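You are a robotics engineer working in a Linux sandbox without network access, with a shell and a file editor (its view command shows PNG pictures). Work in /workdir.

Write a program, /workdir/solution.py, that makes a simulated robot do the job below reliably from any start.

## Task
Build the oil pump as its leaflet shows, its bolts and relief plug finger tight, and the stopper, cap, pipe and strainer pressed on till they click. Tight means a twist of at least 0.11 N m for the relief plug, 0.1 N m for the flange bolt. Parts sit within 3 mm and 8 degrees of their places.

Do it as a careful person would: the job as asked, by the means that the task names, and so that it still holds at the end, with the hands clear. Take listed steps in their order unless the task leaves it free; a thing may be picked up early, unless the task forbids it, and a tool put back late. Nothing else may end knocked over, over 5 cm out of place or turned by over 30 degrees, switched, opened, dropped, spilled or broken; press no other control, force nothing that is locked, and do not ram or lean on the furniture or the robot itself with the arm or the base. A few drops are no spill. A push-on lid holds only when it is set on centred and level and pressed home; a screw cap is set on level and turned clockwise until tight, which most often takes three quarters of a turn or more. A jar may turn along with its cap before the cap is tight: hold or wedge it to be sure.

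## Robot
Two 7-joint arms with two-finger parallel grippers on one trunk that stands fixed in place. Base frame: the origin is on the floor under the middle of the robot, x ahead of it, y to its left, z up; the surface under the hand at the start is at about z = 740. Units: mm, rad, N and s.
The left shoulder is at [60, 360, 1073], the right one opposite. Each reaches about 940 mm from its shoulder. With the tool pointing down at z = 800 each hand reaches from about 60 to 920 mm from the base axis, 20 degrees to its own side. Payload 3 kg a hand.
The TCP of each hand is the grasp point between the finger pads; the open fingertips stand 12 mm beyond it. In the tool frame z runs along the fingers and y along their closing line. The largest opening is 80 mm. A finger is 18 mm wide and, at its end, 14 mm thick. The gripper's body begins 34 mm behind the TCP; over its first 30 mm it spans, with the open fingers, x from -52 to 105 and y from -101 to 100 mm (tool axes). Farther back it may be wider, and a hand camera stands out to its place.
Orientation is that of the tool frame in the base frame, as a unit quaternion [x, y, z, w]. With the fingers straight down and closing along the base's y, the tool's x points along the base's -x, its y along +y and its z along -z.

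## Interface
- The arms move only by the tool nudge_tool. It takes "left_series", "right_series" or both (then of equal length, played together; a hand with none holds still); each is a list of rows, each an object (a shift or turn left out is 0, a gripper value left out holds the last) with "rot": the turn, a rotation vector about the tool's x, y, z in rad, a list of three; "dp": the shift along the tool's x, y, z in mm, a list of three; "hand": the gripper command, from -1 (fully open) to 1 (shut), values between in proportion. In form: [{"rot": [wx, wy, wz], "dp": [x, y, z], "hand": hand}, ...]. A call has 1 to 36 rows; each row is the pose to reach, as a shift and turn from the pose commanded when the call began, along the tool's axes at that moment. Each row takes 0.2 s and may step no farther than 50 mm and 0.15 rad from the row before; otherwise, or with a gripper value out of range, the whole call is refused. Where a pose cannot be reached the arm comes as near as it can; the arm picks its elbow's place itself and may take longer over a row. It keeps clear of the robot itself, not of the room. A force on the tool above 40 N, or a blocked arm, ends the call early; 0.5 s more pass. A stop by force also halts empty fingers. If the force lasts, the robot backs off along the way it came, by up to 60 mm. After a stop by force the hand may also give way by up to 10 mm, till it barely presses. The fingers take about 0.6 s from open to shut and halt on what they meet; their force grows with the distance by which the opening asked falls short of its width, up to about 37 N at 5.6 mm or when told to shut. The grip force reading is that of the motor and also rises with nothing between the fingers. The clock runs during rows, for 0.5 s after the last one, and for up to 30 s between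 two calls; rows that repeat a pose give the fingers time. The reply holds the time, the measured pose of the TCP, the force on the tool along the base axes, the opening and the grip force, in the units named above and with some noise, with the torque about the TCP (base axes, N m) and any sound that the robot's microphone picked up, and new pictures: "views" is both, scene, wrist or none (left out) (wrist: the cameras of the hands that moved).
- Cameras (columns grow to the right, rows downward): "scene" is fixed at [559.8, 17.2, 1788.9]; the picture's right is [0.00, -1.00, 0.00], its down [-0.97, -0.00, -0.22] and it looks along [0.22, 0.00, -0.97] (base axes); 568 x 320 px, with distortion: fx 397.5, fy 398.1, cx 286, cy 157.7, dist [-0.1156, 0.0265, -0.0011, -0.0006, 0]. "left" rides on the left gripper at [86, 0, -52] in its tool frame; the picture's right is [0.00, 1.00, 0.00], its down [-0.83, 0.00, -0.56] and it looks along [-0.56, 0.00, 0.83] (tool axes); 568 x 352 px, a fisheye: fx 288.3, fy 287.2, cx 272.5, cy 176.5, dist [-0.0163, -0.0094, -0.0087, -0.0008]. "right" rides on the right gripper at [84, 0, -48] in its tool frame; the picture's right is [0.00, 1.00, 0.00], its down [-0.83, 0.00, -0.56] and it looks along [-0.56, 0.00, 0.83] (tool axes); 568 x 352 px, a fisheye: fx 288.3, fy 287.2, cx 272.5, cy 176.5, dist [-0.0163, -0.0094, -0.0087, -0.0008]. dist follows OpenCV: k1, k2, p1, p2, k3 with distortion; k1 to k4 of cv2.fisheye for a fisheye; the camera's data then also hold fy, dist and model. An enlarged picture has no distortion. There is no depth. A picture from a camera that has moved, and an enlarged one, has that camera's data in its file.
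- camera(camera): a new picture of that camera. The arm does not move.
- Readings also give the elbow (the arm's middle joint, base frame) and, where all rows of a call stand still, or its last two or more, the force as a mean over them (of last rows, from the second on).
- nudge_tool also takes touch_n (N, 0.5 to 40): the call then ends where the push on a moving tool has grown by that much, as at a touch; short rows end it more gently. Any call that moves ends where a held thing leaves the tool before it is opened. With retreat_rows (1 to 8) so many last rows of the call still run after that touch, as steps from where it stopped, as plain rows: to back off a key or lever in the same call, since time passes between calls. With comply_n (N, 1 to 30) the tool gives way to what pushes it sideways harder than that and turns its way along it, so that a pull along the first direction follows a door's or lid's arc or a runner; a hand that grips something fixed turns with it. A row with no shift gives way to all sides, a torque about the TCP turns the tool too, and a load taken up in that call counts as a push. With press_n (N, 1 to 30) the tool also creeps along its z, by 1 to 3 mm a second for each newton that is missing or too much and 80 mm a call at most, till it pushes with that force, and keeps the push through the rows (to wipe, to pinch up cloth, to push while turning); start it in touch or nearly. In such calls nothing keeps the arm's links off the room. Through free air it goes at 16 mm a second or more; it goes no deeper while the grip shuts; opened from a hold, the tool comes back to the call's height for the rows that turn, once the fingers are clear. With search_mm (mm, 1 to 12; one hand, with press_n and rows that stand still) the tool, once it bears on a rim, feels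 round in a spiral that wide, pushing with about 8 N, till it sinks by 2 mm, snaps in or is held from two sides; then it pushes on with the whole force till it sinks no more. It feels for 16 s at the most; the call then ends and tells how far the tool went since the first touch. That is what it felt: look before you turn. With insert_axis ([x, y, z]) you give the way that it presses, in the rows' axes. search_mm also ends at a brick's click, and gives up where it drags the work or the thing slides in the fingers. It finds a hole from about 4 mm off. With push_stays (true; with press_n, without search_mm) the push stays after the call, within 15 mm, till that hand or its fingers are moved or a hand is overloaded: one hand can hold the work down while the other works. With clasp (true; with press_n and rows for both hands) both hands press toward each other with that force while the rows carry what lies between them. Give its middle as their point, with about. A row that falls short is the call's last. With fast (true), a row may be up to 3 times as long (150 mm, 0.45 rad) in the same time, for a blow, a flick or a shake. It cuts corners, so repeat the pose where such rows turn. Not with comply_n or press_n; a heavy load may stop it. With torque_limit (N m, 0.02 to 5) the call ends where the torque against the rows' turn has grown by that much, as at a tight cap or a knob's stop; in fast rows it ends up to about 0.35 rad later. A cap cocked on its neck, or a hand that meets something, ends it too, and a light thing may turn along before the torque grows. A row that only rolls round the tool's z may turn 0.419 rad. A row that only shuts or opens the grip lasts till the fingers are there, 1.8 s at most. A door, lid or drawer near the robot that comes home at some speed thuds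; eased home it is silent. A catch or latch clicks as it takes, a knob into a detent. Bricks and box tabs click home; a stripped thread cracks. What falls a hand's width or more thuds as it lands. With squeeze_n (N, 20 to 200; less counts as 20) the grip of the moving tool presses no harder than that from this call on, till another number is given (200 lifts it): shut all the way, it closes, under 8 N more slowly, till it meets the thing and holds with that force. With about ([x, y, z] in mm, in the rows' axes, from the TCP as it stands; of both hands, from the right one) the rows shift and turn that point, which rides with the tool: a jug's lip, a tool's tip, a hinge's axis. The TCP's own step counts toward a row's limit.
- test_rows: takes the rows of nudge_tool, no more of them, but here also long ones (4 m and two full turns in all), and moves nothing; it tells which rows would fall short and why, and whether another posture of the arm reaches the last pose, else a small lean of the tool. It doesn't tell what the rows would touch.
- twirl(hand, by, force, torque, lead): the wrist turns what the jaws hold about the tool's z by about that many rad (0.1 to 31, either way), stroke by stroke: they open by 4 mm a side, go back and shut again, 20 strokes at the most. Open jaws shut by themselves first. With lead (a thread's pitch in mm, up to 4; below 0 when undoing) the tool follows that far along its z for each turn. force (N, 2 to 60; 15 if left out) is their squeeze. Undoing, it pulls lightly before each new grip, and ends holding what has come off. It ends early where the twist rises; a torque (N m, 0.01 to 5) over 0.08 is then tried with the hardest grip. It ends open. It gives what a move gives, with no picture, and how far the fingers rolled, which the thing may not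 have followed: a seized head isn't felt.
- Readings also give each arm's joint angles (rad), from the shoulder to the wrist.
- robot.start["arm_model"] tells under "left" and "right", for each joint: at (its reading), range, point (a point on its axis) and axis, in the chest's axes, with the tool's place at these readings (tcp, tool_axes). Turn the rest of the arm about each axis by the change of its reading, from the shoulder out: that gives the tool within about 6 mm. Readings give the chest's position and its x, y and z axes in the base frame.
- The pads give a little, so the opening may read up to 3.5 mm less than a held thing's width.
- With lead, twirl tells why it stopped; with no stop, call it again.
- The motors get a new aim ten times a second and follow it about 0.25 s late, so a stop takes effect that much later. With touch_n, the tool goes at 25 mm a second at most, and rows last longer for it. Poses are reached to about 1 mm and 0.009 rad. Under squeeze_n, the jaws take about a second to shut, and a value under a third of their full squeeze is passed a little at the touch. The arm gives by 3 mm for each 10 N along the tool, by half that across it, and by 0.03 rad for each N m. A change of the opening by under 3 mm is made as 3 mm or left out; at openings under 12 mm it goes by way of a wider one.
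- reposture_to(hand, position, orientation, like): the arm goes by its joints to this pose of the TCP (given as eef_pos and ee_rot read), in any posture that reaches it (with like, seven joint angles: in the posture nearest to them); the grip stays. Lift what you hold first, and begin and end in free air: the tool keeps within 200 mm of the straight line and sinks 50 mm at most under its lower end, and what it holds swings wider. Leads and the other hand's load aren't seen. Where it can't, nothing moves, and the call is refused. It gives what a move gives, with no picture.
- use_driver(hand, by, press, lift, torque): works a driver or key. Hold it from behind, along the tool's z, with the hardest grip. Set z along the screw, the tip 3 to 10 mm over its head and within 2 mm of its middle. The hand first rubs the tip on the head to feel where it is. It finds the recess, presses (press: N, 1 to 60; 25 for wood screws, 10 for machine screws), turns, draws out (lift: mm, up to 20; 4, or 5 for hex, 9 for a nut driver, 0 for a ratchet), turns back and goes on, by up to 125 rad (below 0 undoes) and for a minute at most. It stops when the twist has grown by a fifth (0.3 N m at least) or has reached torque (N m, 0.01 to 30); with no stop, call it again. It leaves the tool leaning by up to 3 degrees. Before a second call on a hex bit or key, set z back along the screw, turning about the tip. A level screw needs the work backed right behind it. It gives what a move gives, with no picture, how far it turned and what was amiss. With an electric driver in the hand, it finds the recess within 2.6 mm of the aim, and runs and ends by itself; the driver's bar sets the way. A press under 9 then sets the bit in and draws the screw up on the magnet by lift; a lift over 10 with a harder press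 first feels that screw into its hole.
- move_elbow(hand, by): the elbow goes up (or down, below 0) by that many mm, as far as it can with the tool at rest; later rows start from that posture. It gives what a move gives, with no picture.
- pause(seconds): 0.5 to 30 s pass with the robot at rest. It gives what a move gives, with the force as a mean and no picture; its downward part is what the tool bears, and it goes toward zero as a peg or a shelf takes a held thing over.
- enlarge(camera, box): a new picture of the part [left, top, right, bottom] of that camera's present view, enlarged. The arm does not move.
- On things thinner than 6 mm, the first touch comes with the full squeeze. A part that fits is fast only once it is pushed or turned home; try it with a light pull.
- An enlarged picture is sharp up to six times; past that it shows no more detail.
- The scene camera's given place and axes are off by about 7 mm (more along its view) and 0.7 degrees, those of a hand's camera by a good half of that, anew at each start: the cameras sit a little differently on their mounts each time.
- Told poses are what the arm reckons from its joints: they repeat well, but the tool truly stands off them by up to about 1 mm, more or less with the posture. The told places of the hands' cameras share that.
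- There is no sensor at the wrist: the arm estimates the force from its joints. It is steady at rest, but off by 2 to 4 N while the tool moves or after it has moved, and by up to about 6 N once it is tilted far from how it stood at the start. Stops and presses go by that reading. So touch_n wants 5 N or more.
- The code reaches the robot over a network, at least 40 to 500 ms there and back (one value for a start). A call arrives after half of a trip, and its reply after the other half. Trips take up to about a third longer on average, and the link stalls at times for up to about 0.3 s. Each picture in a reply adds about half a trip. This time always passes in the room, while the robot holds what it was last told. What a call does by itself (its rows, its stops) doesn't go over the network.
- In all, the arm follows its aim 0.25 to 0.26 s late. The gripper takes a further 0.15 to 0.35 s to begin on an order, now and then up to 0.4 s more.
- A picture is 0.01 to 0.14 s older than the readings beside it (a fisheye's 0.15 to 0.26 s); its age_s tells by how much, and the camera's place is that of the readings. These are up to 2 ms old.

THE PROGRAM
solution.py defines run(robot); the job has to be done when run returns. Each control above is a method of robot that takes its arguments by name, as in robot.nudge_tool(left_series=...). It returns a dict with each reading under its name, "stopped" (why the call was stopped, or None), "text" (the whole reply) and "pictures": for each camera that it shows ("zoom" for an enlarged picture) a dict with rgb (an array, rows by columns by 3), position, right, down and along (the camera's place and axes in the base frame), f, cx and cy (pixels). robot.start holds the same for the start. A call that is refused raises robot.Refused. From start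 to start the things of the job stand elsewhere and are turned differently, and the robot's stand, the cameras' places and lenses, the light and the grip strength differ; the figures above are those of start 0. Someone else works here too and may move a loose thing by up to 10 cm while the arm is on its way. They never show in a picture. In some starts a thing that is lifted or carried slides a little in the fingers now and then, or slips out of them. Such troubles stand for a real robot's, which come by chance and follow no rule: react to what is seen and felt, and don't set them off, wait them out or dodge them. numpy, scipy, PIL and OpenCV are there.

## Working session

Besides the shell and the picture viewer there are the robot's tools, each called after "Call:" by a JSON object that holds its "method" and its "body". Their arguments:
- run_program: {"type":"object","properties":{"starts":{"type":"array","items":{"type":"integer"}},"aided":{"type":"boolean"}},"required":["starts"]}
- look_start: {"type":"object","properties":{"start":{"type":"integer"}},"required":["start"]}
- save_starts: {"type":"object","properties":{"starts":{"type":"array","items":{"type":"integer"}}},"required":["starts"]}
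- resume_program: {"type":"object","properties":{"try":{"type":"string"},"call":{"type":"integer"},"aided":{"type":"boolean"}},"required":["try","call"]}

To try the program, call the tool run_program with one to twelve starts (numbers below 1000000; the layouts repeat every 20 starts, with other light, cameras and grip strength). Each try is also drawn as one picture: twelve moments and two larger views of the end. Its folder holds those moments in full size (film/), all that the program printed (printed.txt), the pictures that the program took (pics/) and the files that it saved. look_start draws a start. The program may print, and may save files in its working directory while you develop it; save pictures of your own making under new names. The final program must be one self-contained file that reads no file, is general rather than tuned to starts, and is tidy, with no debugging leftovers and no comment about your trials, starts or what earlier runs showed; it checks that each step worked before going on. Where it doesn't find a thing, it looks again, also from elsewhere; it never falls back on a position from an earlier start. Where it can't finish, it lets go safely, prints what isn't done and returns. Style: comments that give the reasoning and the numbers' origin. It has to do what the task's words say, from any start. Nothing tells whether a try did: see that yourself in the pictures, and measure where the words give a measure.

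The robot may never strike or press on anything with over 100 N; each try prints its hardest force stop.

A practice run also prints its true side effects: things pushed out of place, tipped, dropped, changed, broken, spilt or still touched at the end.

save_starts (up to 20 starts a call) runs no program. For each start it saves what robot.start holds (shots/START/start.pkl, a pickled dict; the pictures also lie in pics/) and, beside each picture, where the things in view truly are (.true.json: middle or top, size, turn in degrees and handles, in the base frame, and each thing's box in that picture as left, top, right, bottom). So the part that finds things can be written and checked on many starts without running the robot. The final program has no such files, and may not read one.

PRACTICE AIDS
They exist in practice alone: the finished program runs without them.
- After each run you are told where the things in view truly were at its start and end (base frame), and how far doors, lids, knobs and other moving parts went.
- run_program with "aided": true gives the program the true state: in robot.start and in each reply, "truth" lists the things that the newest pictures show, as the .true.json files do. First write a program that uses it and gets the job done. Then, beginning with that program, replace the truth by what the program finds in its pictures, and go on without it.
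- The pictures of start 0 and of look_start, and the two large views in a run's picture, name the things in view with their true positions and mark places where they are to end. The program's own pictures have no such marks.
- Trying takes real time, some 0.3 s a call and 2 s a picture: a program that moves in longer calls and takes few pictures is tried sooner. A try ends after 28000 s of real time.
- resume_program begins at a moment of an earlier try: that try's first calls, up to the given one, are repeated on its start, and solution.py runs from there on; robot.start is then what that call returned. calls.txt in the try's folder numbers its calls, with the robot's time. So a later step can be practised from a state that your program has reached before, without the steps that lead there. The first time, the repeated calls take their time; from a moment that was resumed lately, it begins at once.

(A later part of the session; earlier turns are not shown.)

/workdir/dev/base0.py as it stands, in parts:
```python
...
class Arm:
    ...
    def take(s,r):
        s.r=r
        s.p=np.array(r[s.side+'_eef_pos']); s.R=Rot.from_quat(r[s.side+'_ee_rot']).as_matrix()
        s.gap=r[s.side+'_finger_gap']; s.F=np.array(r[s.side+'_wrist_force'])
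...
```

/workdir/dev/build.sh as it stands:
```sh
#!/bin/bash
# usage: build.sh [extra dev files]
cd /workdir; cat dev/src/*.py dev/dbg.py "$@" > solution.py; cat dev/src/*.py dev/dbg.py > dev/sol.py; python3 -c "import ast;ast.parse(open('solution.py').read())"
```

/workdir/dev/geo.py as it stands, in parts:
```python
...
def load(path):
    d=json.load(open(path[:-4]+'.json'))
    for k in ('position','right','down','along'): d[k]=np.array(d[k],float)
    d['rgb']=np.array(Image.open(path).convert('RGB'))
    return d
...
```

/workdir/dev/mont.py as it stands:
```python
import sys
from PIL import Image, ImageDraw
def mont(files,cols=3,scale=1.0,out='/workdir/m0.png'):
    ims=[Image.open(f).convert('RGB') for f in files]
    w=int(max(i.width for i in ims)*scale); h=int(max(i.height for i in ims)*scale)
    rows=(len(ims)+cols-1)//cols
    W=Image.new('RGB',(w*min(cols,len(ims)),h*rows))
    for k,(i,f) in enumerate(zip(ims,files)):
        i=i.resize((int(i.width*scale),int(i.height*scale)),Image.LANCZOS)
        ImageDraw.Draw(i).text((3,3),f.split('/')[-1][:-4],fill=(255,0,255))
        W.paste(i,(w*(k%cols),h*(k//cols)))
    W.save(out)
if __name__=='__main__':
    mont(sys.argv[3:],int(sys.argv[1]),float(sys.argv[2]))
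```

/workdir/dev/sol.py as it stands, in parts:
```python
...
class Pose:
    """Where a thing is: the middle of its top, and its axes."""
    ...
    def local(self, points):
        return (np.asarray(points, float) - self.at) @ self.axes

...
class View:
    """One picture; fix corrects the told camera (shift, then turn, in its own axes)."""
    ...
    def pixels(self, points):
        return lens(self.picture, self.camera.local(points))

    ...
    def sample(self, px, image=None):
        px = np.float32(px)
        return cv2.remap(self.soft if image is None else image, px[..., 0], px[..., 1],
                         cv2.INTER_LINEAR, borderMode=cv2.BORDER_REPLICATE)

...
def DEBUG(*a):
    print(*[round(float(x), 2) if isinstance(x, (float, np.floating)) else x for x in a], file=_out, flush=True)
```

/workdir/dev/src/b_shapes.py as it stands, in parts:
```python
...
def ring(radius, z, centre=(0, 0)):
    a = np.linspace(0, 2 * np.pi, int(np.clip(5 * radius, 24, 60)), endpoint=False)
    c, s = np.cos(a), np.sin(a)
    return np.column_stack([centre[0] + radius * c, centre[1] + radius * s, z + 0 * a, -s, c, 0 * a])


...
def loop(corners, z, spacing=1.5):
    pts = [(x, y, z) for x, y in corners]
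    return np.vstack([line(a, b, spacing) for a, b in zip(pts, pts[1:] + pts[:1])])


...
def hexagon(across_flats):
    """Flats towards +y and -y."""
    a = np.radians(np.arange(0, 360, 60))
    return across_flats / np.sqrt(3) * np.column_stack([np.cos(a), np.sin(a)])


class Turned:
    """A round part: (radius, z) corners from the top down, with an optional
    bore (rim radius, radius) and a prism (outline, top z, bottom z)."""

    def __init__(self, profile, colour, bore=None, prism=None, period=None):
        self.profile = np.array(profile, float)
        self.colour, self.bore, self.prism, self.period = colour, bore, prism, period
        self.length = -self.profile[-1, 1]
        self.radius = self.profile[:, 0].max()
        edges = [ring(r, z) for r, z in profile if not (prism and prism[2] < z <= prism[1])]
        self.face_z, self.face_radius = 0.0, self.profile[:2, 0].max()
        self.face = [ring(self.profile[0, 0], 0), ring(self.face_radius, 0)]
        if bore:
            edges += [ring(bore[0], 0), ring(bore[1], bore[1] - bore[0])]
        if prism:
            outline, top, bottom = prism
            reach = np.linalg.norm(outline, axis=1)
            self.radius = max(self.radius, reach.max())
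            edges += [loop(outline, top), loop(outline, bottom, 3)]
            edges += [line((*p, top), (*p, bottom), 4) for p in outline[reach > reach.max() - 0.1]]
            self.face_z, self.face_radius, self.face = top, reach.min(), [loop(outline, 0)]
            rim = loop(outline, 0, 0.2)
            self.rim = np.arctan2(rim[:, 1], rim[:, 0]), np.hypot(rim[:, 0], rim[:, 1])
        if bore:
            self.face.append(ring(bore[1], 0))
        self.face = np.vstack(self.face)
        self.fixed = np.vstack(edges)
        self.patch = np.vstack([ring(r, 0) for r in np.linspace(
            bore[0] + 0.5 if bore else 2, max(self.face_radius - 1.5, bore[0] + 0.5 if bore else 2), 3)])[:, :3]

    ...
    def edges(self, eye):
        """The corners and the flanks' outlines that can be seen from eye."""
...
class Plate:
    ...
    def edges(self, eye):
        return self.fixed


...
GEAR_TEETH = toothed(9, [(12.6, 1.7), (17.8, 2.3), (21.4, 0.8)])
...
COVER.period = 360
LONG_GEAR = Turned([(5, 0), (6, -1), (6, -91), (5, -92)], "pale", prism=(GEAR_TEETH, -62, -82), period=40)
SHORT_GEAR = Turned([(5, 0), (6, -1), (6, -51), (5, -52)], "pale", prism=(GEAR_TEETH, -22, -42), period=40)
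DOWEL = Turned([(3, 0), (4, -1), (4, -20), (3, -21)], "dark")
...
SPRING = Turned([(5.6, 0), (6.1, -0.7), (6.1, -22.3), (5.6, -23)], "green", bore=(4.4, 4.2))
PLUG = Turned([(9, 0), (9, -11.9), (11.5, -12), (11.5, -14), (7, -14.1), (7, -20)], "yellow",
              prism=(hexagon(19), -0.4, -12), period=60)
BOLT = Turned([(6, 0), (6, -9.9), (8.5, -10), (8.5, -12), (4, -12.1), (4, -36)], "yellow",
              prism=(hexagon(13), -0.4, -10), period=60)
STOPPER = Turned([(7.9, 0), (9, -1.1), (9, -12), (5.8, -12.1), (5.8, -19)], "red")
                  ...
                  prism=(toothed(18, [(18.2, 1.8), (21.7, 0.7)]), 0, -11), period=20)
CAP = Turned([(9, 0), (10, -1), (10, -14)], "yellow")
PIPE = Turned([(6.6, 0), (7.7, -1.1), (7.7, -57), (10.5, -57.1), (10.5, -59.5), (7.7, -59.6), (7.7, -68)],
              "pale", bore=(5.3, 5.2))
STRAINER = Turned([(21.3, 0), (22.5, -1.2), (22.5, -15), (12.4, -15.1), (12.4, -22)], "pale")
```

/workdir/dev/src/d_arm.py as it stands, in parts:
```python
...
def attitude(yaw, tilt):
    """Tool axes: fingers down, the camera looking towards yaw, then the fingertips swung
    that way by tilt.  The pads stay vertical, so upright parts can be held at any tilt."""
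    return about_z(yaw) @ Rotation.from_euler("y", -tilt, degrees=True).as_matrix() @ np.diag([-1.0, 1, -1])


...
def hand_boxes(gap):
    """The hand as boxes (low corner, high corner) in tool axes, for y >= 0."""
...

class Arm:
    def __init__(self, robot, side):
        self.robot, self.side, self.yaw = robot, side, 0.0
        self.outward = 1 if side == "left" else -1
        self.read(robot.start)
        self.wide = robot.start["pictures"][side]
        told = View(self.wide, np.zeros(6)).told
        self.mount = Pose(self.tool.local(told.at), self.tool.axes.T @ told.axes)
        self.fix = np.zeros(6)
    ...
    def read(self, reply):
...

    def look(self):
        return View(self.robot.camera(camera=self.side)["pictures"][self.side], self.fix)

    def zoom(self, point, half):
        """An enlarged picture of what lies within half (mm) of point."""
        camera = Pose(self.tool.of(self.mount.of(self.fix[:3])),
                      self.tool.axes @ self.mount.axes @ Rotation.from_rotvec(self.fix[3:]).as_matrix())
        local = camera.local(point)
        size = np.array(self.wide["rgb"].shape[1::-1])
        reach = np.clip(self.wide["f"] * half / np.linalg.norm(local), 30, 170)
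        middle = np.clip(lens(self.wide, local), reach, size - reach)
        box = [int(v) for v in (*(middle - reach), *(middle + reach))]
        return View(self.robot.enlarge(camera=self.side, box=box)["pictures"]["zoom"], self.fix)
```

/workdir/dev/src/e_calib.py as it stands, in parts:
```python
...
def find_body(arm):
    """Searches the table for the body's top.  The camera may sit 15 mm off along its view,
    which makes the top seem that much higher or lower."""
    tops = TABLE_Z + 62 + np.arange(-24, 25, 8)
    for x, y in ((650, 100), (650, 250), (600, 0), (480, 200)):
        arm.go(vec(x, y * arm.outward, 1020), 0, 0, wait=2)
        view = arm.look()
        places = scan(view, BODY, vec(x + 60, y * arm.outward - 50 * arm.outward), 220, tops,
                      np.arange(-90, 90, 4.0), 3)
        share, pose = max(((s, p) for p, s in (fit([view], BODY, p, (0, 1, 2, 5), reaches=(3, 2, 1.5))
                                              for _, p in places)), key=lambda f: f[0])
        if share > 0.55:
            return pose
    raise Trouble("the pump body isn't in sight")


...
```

View /workdir/start0/pics/000_scene.png

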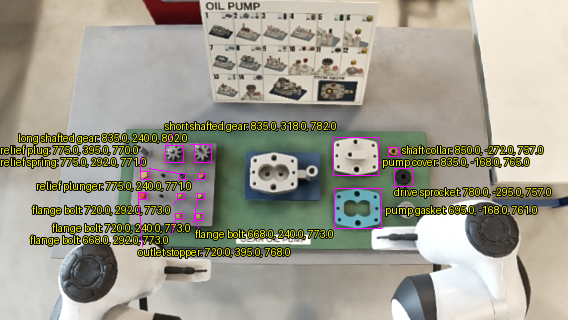

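```bash
cd /workdir; python3 - <<'E'
import pickle, cv2, numpy as np
D,C=pickle.load(open('runs/010_start2/data.pkl','rb'))
print(C)
a=cv2.resize(D['tray']['rgb'],None,fx=1.5,fy=1.5,interpolation=cv2.INTER_CUBIC); b=cv2.resize(D['mat']['rgb'],None,fx=1.5,fy=1.5,interpolation=cv2.INTER_CUBIC)
cv2.imwrite('m0.png',np.vstack([a,b])[...,::-1])
E
cat shots/0/pics/*scene.true.json | head -c 3000; ls shots/0/pics; nproc; free -g
```

```text
{'left': (array([-2.57261741e+00,  3.81559881e+00, -1.01202197e+00,  4.05261012e-03,
       -3.12117022e-03,  4.41165324e-04]), array([780.14110133,  49.78624475, 801.8303029 ])), 'right': (array([ 6.23101618e-01,  1.83240161e+00, -1.08225625e+01,  3.73512318e-03,
        1.85788828e-03,  5.21631605e-03]), array([780.35738161,  49.4951323 , 801.89878878]))}
{"time_s": 0.0, "things": [{"name": "long shafted gear", "centre": [835.0, 240.0, 802.0], "size": [43.0, 43.0, 92.0], "yaw": -90.0, "tilt": 0, "foot_top_z": [756.0, 848.0], "box": [194, 144, 211, 162]}, {"name": "short shafted gear", "centre": [835.0, 318.0, 782.0], "size": [43.0, 43.0, 52.0], "yaw": -90.0, "tilt": 0, "foot_top_z": [756.0, 808.0], "box": [165, 145, 183, 162]}, {"name": "dowel pin", "centre": [775.0, 344.0, 770.0], "size": [8.0, 8.0, 21.0], "yaw": -90.0, "tilt": 0, "foot_top_z": [760.0, 781.0]}, {"name": "dowel pin", "centre": [720.0, 344.0, 770.0], "size": [8.0, 8.0, 21.0], "yaw": -90.0, "tilt": 0, "foot_top_z": [760.0, 781.0]}, {"name": "relief plunger", "centre": [775.0, 240.0, 771.0], "size": [14.0, 14.0, 22.0], "yaw": -90.0, "tilt": 0, "foot_top_z": [760.0, 782.0], "box": [198, 173, 205, 179]}, {"name": "relief spring", "centre": [775.0, 292.0, 771.0], "size": [12.0, 12.0, 23.0], "yaw": -90.0, "tilt": 0, "foot_top_z": [760.0, 783.0], "box": [179, 173, 185, 179]}, {"name":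 "pump gasket", "centre": [695.0, -168.0, 761.0], "size": [119.0, 103.0, 2.0], "yaw": -90.0, "tilt": 0, "foot_top_z": [760.0, 762.0], "box": [334, 188, 381, 228]}, {"name": "pump cover", "centre": [835.0, -168.0, 765.0], "size": [119.0, 103.0, 26.0], "yaw": -90.0, "tilt": 0, "foot_top_z": [752.0, 778.0], "box": [333, 137, 378, 175]}, {"name": "shaft collar", "centre": [850.0, -272.0, 757.0], "size": [22.0, 22.0, 10.0], "yaw": -90.0, "tilt": 0, "foot_top_z": [752.0, 762.0], "box": [388, 147, 398, 156]}, {"name": "drive sprocket", "centre": [780.0, -295.0, 757.0], "size": [44.0, 44.0, 11.0], "yaw": -90.0, "tilt": 0, "foot_top_z": [752.0, 763.0], "box": [394, 168, 412, 186]}, {"name": "relief plug", "centre": [775.0, 395.0, 770.0], "size": [23.0, 23.0, 20.0], "yaw": -90.0, "tilt": 0, "foot_top_z": [760.0, 780.0], "box": [140, 171, 149, 179]}, {"name": "flange bolt", "centre": [720.0, 240.0, 773.0], "size": [17.0, 17.0, 36.0], "yaw": -90.0, "tilt": 0, "foot_top_z": [755.0, 791.0], "box": [197, 193, 204, 199]}, {"name": "flange bolt", "centre": [720.0, 292.0, 773.0], "size": [17.0, 17.0, 36.0], "yaw": -90.0, "tilt": 0, "foot_top_z": [755.0, 791.0], "box": [177, 193, 184, 199]}, {"name": "flange bolt", "centre": [668.0, 240.0, 773.0], "size": [17.0, 17.0, 36.0], "yaw": -90.0, "tilt": 0, "foot_top_z": [755.0, 791.0], "box": [195, 213, 202, 220]}, {"name": "flange bolt", "centre": [668.0, 292.0, 773.0], "size": [17.0, 17.0, 36.0], "yaw": -90.0, "tilt": 0, "foot_top_z": [755.0, 791.0], "box": [175, 213, 182, 219]}, {"name": "outlet stopper", "centre": [720.0, 395.0, 768.0], "size": [18.0, 18.0, 19.0], "yaw": -90.0, "tilt": 0, "foot_top_z": [759.0, 778.0], "box": [138, 192, 146, 199]}]}000_left.json
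000_left.png
000_left.true.json
000_right.json
000_right.png
000_right.true.json
000_scene.json
000_scene.png
000_scene.true.json
2
               total        used        free      shared  buff/cache   available
Mem:               3           0           3           0           0           3
Swap:              0           0           0
```

View /workdir/m0.png

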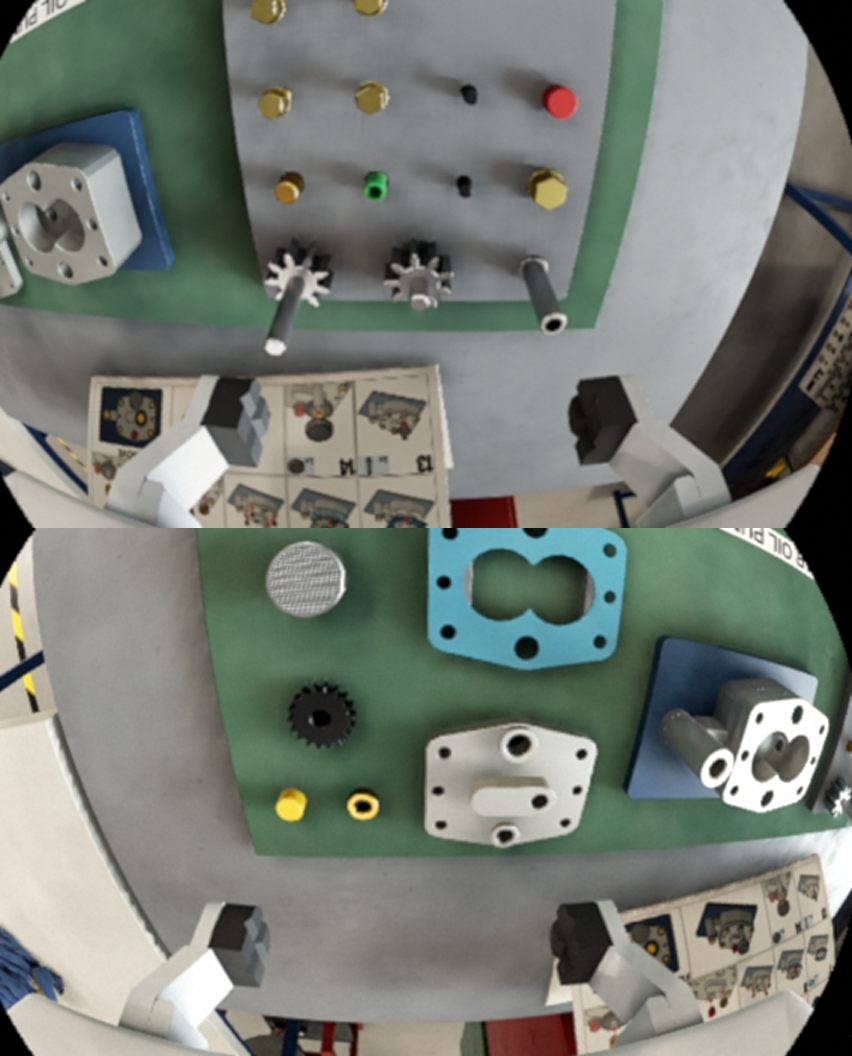

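```bash
cd /workdir; for r in runs/002* runs/003* runs/004*; do echo $r; cat $r/calls.txt | cut -c1-150 | head -30; done; ls *.png
```

```text
runs/002_start0
1 0.1 s enlarge
2 0.4 s enlarge
3 0.6 s enlarge
4 0.9 s enlarge
5 1.1 s enlarge
6 1.4 s enlarge
7 1.7 s enlarge
8 1.9 s enlarge
runs/003_start0
1 0.1 s test_rows
2 0.3 s test_rows
3 0.5 s test_rows
4 0.6 s test_rows
5 0.8 s test_rows
6 1.0 s test_rows
7 1.1 s test_rows
8 1.3 s test_rows
9 1.5 s test_rows
10 1.7 s test_rows
11 1.8 s test_rows
12 2.0 s test_rows
13 2.2 s test_rows
14 5.0 s nudge_tool
15 5.3 s enlarge
16 8.4 s nudge_tool
17 10.8 s nudge_tool
18 12.7 s nudge_tool
19 14.5 s nudge_tool
runs/004_start0
1 0.1 s enlarge
2 0.4 s enlarge
3 2.6 s nudge_tool
4 3.4 s nudge_tool
5 3.6 s enlarge
6 3.9 s enlarge
7 4.2 s enlarge
8 5.3 s nudge_tool
9 5.5 s enlarge
10 6.9 s nudge_tool
11 7.0 s enlarge
12 7.3 s enlarge
13 9.4 s nudge_tool
14 9.6 s enlarge
15 11.5 s nudge_tool
16 13.5 s nudge_tool
17 13.7 s enlarge
18 14.0 s enlarge
19 14.3 s enlarge
20 14.5 s enlarge
21 14.8 s enlarge
22 16.2 s nudge_tool
23 16.4 s enlarge
24 17.7 s nudge_tool
25 18.0 s enlarge
26 19.2 s nudge_tool
27 20.8 s nudge_tool
28 20.9 s enlarge
m0.png
m1.png
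```

```bash
cd /workdir; ls runs/002_start0/pics/*zoom.png runs/004_start0/pics/*zoom.png; python3 dev/mont.py 4 0.6 runs/002_start0/pics/*zoom.png runs/004_start0/pics/00[12]_zoom.png
```

```text
runs/002_start0/pics/001_zoom.png
runs/002_start0/pics/002_zoom.png
runs/002_start0/pics/003_zoom.png
runs/002_start0/pics/004_zoom.png
runs/002_start0/pics/005_zoom.png
runs/002_start0/pics/006_zoom.png
runs/002_start0/pics/007_zoom.png
runs/002_start0/pics/008_zoom.png
runs/004_start0/pics/001_zoom.png
runs/004_start0/pics/002_zoom.png
runs/004_start0/pics/005_zoom.png
runs/004_start0/pics/006_zoom.png
runs/004_start0/pics/007_zoom.png
runs/004_start0/pics/010_zoom.png
runs/004_start0/pics/012_zoom.png
runs/004_start0/pics/013_zoom.png
runs/004_start0/pics/015_zoom.png
runs/004_start0/pics/019_zoom.png
runs/004_start0/pics/020_zoom.png
runs/004_start0/pics/021_zoom.png
runs/004_start0/pics/022_zoom.png
runs/004_start0/pics/023_zoom.png
runs/004_start0/pics/025_zoom.png
runs/004_start0/pics/028_zoom.png
runs/004_start0/pics/031_zoom.png
```

View /workdir/m0.png

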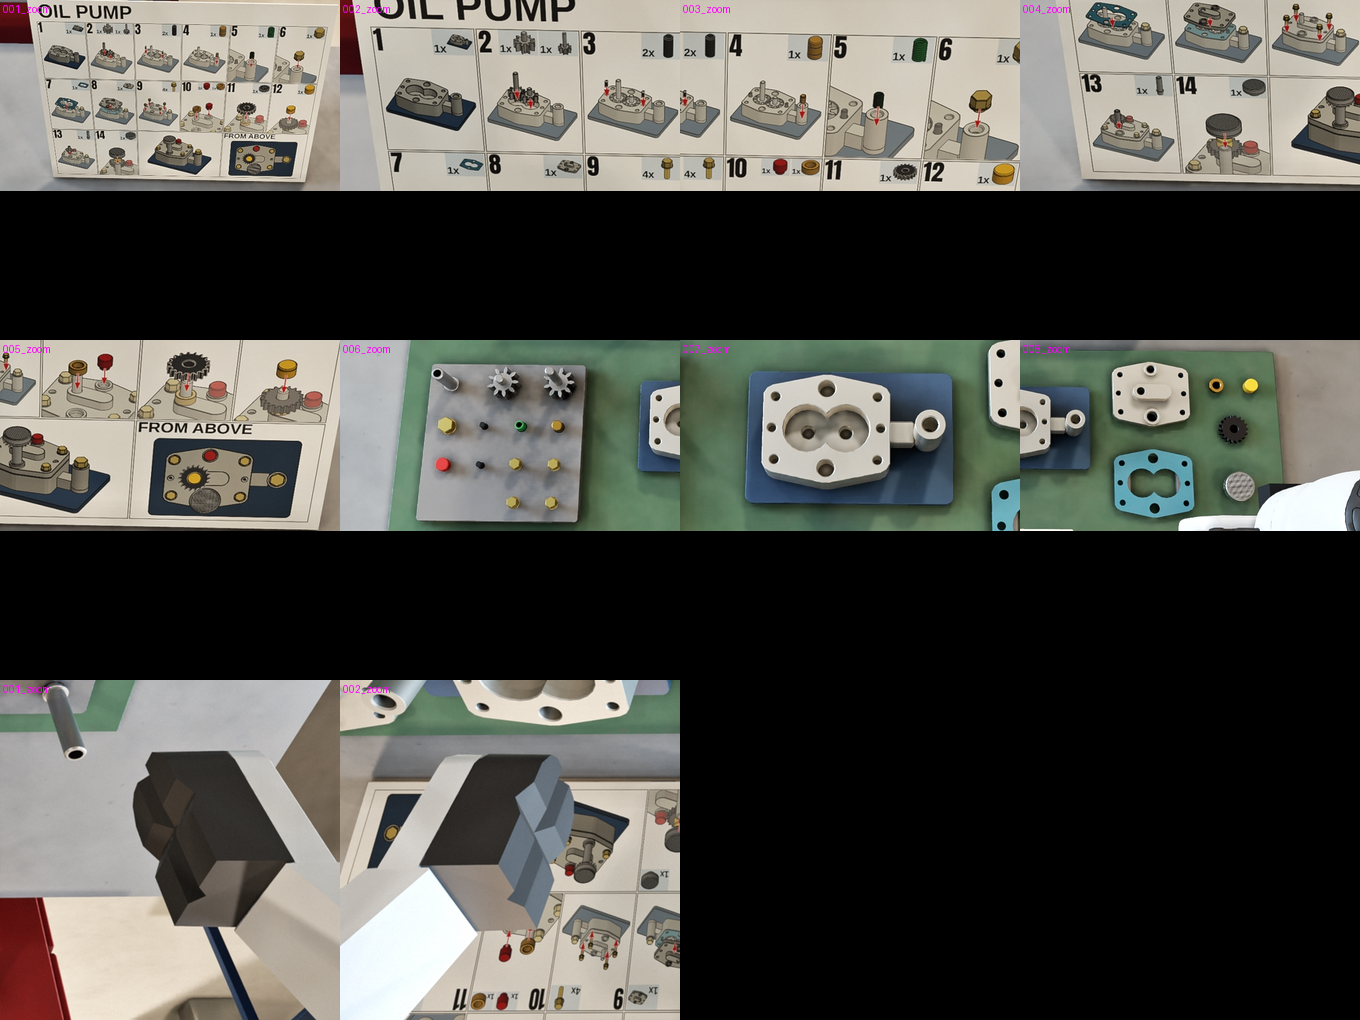

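```bash
cd /workdir; python3 - <<'E'
import pickle, cv2, numpy as np
D,C=pickle.load(open('runs/010_start2/data.pkl','rb'))
ims=[cv2.resize(D[n+k]['rgb'],(300,300),interpolation=cv2.INTER_AREA) for k in '12' for n in ('bolt','plug','dowel','strainer','cap')]
cv2.imwrite('m0.png',np.vstack([np.hstack(ims[:5]),np.hstack(ims[5:])])[...,::-1])
E
```

```text
(no output)
```

View /workdir/m0.png

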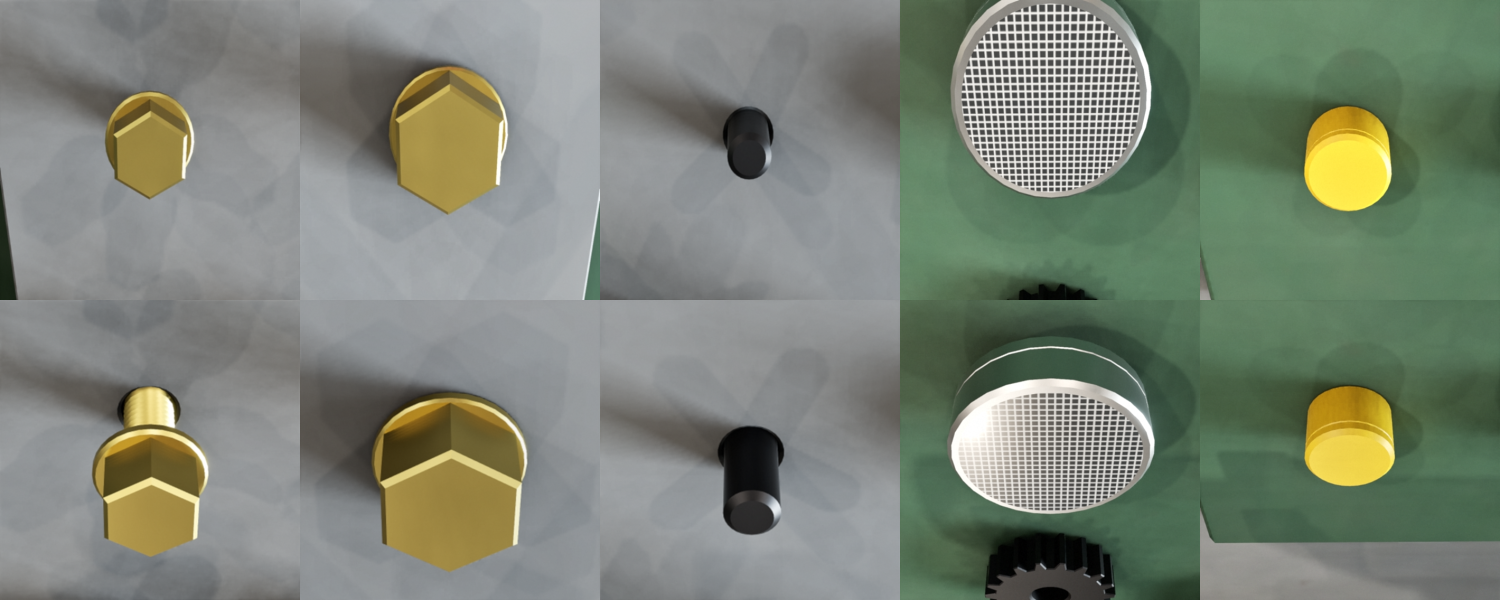

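```bash
cd /workdir; cat > dev/t6.py <<'E'
import sys; sys.path.insert(0,'/workdir/dev')
from sol import *
D,C=pickle.load(open('runs/010_start2/data.pkl','rb'))
# rectify the meridian plane x-z is degenerate; instead list edges along the picture column through the axis for both views, and silhouettes
S=dict(bolt=(720,240,791),plug=(775,395,780),dowel=(775,344,781),strainer=(695,-295,774),cap=(850,-326,766),stopper=(720,395,778),collar=(850,-272,762),sprocket=(780,-295,763),plunger=(775,240,782))
for n,(x,y,z) in S.items():
    fix=C['left' if y>0 else 'right'][0]
    print(n)
    for k in '12':
        v=View(D[n+k],fix); c=v.camera.at
        xs=np.arange(-45,30,0.05); P=np.stack([x+xs,y+0*xs,z+0*xs],1)
        s=np.mean([v.sample(v.pixels(P+(0,d,0))[None])[0] for d in (-.2,0,.2)],0); g=np.linalg.norm(s[4:]-s[:-4],axis=1)
        pk=[i for i in range(3,len(g)-3) if g[i]==g[max(0,i-5):i+6].max() and g[i]>8]
        print('  cam',c-(x,y,z),'edges at plane z0:',[round(xs[i+2],2) for i in pk if n!='strainer' or abs(xs[i+2]+3)>16])
        ys=np.arange(-26,26,0.05); P=np.stack([x+0*ys-(4 if n=='strainer' else 0),y+ys,z+0*ys],1)
        s=v.sample(v.pixels(P)[None])[0]; g=np.linalg.norm(s[4:]-s[:-4],axis=1)
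        pk=[i for i in range(3,len(g)-3) if g[i]==g[max(0,i-5):i+6].max() and g[i]>8]
        print('      y:',[round(ys[i+2],2) for i in pk if n!='strainer' or abs(ys[i+2])>19])
E
python3 dev/t6.py | sed 's/np.float64(\([^)]*\))/\1/g'
```

```text
bolt
  cam [-35.65  -2.07 123.21] edges at plane z0: [-9.8, -9.2, -8.7, -6.9, -6.0, 7.5, 7.9]
      y: [-7.8, -6.6, -6.0, 5.85, 6.45, 7.0, 7.5]
  cam [-85.22  -2.67  87.79] edges at plane z0: [-22.1, -16.35, -15.65, -14.75, -13.9, -7.25, -5.9, 7.0]
      y: [-7.1, -6.55, 5.25, 5.8]
plug
  cam [-36.66  -2.25 134.53] edges at plane z0: [-13.5, -13.05, -12.25, -10.4, -9.35, 11.2]
      y: [-10.7, -9.85, -9.2, 8.5, 9.15, 9.45, 9.8]
  cam [-84.63  -2.76  99.5 ] edges at plane z0: [-19.95, -18.85, -17.85, -10.6, -9.15, 10.8]
      y: [-9.9, -9.25, 8.45, 9.1]
dowel
  cam [-37.16  -2.77 132.51] edges at plane z0: [-7.75, -7.3, -2.4, 3.6, 4.25]
      y: [-4.05, -3.05, 2.85, 3.9]
  cam [-84.39  -2.37  99.97] edges at plane z0: [-14.5, -4.05, 3.85]
      y: [-4.35, -3.25, 2.5, 3.6]
strainer
  cam [-48.65  -0.35 116.17] edges at plane z0: [-23.65, -22.5, -22.1, -20.9, -20.45, -19.3, 13.1, 14.25, 14.7, 15.7, 17.45]
      y: [-22.7, -21.9, -20.2, -19.05, 19.2, 19.6, 20.95, 21.9]
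  cam [-98.42  -0.77  78.24] edges at plane z0: [-35.6, -33.25, -32.8, -25.25, -23.15, -21.25, -20.1, -19.6, 13.85, 14.5, 15.4, 16.0, 17.1, 17.75, 18.65, 20.25, 28.55]
      y: [-22.85, -21.95, -20.45, -19.3, 19.4, 21.0, 21.95]
cap
  cam [-72.84  -0.36 117.08] edges at plane z0: [-16.6, -11.75, -11.45, -10.6, -9.0, 9.1]
      y: [-11.4, -10.5, 7.45, 8.5]
  cam [-98.14  -0.27  77.33] edges at plane z0: [-22.65, -12.85, -12.35, -10.4, -8.2, 9.9]
      y: [-10.6, -9.65, 8.35, 9.35]
stopper
  cam [-36.83  -2.46 136.21] edges at plane z0: [-11.0, -8.75, -7.5, 9.15]
      y: [-9.4, -8.45, 7.5, 8.55]
  cam [-84.73  -2.17 100.91] edges at plane z0: [-16.25, -8.8, -7.0, 9.05]
      y: [-9.2, -8.2, 7.7, 8.7]
collar
  cam [-73.21  -1.24 117.91] edges at plane z0: [-15.65, -10.8, -6.55, 6.05, 11.05]
      y: [-11.1, -7.5, -6.6, 5.7, 6.55, 10.1, 10.6]
  cam [-98.44   0.33  77.23] edges at plane z0: [-20.4, -19.95, -10.55, -9.7, -5.95, 6.05, 8.1, 11.65]
      y: [-11.25, -7.55, -6.7, -6.0, -5.2, 5.6, 6.4, 10.45]
sprocket
  cam [-48.34  -0.4  117.58] edges at plane z0: [-21.1, -18.55, -7.0, -6.45, 1.85, 5.85, 18.45]
      y: [-22.7, -7.8, -6.8, -0.35, 3.65, 6.4, 21.05, 21.4]
  cam [-98.95   0.22  77.33] edges at plane z0: [-31.7, -31.25, -18.25, -17.6, -6.35, 5.75, 7.75, 18.95]
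      y: [-22.2, -7.0, -6.5, -5.9, 5.75, 6.65, 21.4, 21.75]
plunger
  cam [-37.47  -2.78 132.42] edges at plane z0: [-10.95, -9.8, -7.95, -6.9, -5.65, 6.4, 7.0]
      y: [-7.1, -6.1, 5.85, 6.9]
  cam [-84.8   -2.76  97.39] edges at plane z0: [-18.45, -17.6, -16.95, -11.85, -11.1, -7.35, -5.5, 6.45]
      y: [-7.3, -6.35, 5.55, 6.5]
```

```bash
cd /workdir; python3 - <<'E'
import re
p='dev/src/b_shapes.py'; s=open(p).read()
s=s.replace("prism=(GEAR_TEETH, -62, -82)","prism=(GEAR_TEETH, -60, -82)").replace("prism=(GEAR_TEETH, -22, -42)","prism=(GEAR_TEETH, -20, -42)")
s=s.replace('''PLUG = Turned([(9, 0), (9, -11.9), (11.5, -12), (11.5, -14), (7, -14.1), (7, -20)], "yellow",
              prism=(hexagon(19), -0.4, -12), period=60)
BOLT = Turned([(6, 0), (6, -9.9), (8.5, -10), (8.5, -12), (4, -12.1), (4, -36)], "yellow",
              prism=(hexagon(13), -0.4, -10), period=60)''','''PLUG = Turned([(8.8, 0), (8.8, -11), (11.5, -12), (11.5, -14), (7, -14.1), (7, -20)], "yellow",
              prism=(hexagon(19), -0.6, -11), period=60, crown=hexagon(17.8))
BOLT = Turned([(5.9, 0), (5.9, -8.8), (8.5, -9.4), (8.5, -11), (4, -11.1), (4, -36)], "yellow",
              prism=(hexagon(13), -0.6, -8.8), period=60, crown=hexagon(11.8))''')
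s=s.replace('''    bore (rim radius, radius) and a prism (outline, top z, bottom z)."""

    def __init__(self, profile, colour, bore=None, prism=None, period=None):''','''    bore (rim radius, radius), a prism (outline, top z, bottom z) and the outline of its crown."""

    def __init__(self, profile, colour, bore=None, prism=None, period=None, crown=None):''')
s=s.replace('''        edges = [ring(r, z) for r, z in profile if not (prism and prism[2] < z <= prism[1])]
''','''        edges = [ring(r, z) for r, z in profile if not (prism and prism[2] <= z <= prism[1] + 1)]
        if crown is not None:
            edges.append(loop(crown, 0))
''')
s=s.replace('CAP = Turned([(9, 0), (10, -1), (10, -14)], "yellow")','CAP = Turned([(9, 0), (10, -1), (10, -3), (10, -14)], "yellow")')
s=s.replace('STRAINER = Turned([(21.3, 0), (22.5, -1.2), (22.5, -15), (12.4, -15.1), (12.4, -22)], "pale")','STRAINER = Turned([(21.4, 0), (22.4, -1), (22.4, -8), (22.4, -11), (11, -11.1), (11, -23)], "pale")')
open(p,'w').write(s)

p='dev/src/d_arm.py'; s=open(p).read()
s=s.replace('''    def look(self):
        return View(self.robot.camera(camera=self.side)["pictures"][self.side], self.fix)
''','''    def steady(self, take):
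        """A picture is up to 0.26 s older than its camera's told place, so it only counts
        if the tool hadn't moved since the reading before."""
        for _ in range(4):
            before = self.at
            picture, = self.read(take())["pictures"].values()
            if np.linalg.norm(self.at - before) < 0.25:
                break
            DEBUG("   unsteady", self.at - before)
        return View(picture, self.fix)

    def look(self):
        return self.steady(lambda: self.robot.camera(camera=self.side))
''')
s=s.replace('''        return View(self.robot.enlarge(camera=self.side, box=box)["pictures"]["zoom"], self.fix)''','''        return self.steady(lambda: self.robot.enlarge(camera=self.side, box=box))''')
s=s.replace('''class Arm:''','''def clearance(at, yaw, tilt, gap, points):
    """The least distance between the hand and some points."""
    p = Pose(at, attitude(yaw, tilt)).local(points)
    p[:, 1] = abs(p[:, 1])
    boxes = hand_boxes(gap)
    outside = np.maximum(boxes[:, 0] - p[:, None], p[:, None] - boxes[:, 1])
    return np.min(np.linalg.norm(np.maximum(outside, 0), axis=2) + np.minimum(outside.max(2), 0), initial=99)


class Arm:''')
open(p,'w').write(s)
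p='dev/src/e_calib.py'; s=open(p).read()
s=s.replace('''        if share > 0.55:
            return pose''','''        if share > 0.75:
            return pose''')
open(p,'w').write(s)
E
dev/build.sh; python3 - <<'E'
import sys; sys.path.insert(0,'/workdir/dev')
from sol import *
import pickle
s=pickle.load(open('/workdir/shots/0/start.pkl','rb')); print(s.keys()); print(s['text'][:1500])
E
sed -i 's/695,-295,774/690,-295,775/' dev/t5.py; python3 dev/t5.py runs/010_start2
```

```text
dict_keys(['stopped', 'text', 'clock', 'left_eef_pos', 'left_ee_rot', 'left_wrist_force', 'left_torque', 'left_finger_gap', 'left_grip_force', 'left_joint angles', 'left_elbow', 'right_eef_pos', 'right_ee_rot', 'right_wrist_force', 'right_torque', 'right_finger_gap', 'right_grip_force', 'right_joint angles', 'right_elbow', 'chest position', 'chest axes', 'pictures', 'arm_model'])
clock: 0.0
left_eef_pos: [545.7, 247.3, 1046.4]
left_ee_rot: [0.0, 1.0, 0.0, 0.0]
left_wrist_force: [0.0, 0.0, 0.0]
left_torque: [0.0, 0.0, 0.0]
left_finger_gap: 79.9
left_grip_force: 0.0
left_joint angles: [0.112, -0.119, 0.115, 2.274, 0.016, 0.986, 0.216]
left_elbow: [103.1, 346.0, 1396.0]
right_eef_pos: [600.3, -235.4, 1031.6]
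right_ee_rot: [0.0, 1.0, 0.0, 0.0]
right_wrist_force: [0.0, 0.0, 0.0]
right_torque: [0.0, 0.0, 0.0]
right_finger_gap: 79.9
right_grip_force: 0.1
right_joint angles: [0.138, 0.061, 0.091, 2.1, -0.007, 0.983, 0.23]
right_elbow: [159.0, -339.1, 1383.1]
chest position: [-0.2, 0.0, 1073.2]
chest axes: [[1.0, 0.0, 0.0], [0.0, 1.0, 0.0], [0.0, 0.0, 1.0]]
long 0.89 [-0.16 -0.36  0.  ] 0.72 [-0.4  -0.36  0.41] 0.2 0.74
short 0.87 [-0.1  -0.23  0.  ] 0.7 [-0.26 -0.21 -0.03] 0.1 0.7
pipe 1.23 [ 0.66 -0.52  0.  ] 0.69 [ 0.87 -0.56 -0.22] 0.0 0.73
dowel 0.84 [-3.6  -0.38  0.  ] 0.29 [-3.43 -0.47 -0.47] 0.0 0.38
plunger 1.15 [ 0.36 -0.07  0.  ] 1.0 [ 0.28 -0.18  0.27] 0.0 0.98
spring 1.2 [ 0.   -0.36  0.  ] 0.74 [ 0.18 -0.3  -0.4 ] 0.0 0.75
plug 1.09 [ 0.58 -0.34  0.  ] 0.92 [ 0.52 -0.36  0.17] -0.1 0.93
bolt 1.0 [ 0.71 -0.04  0.  ] 0.98 [ 1.15 -0.56 -0.69] 0.4 0.77
stopper 1.21 [ 0.48 -0.43  0.  ] 0.97 [ 0.27 -0.38  0.92] 0.0 0.99
collar 1.3 [ 0.47 -0.41  0.  ] 0.95 [-0.12 -0.49  0.98] 0.0 0.93
cap 1.25 [-0.06 -1.48  0.  ] 0.95 [-0.89 -0.84  1.44] 0.0 0.63
sprocket 0.76 [ 0.02 -0.71  0.  ] 0.71 [-0.42 -0.5   0.87] -0.2 0.78
strainer 1.14 [ 0.8  -0.41  0.  ] 0.65 [ 0.95 -0.43 -0.86] 0.0 0.66
cover 1.08 [ 0.04 -0.48  0.  ] 0.75 [-0.02 -0.5  -0.07] -0.1 0.78
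gasket 0.95 [ 0.37 -0.38  0.  ] 0.56 [ 0.14 -0.57  0.13] -0.1 0.68
```

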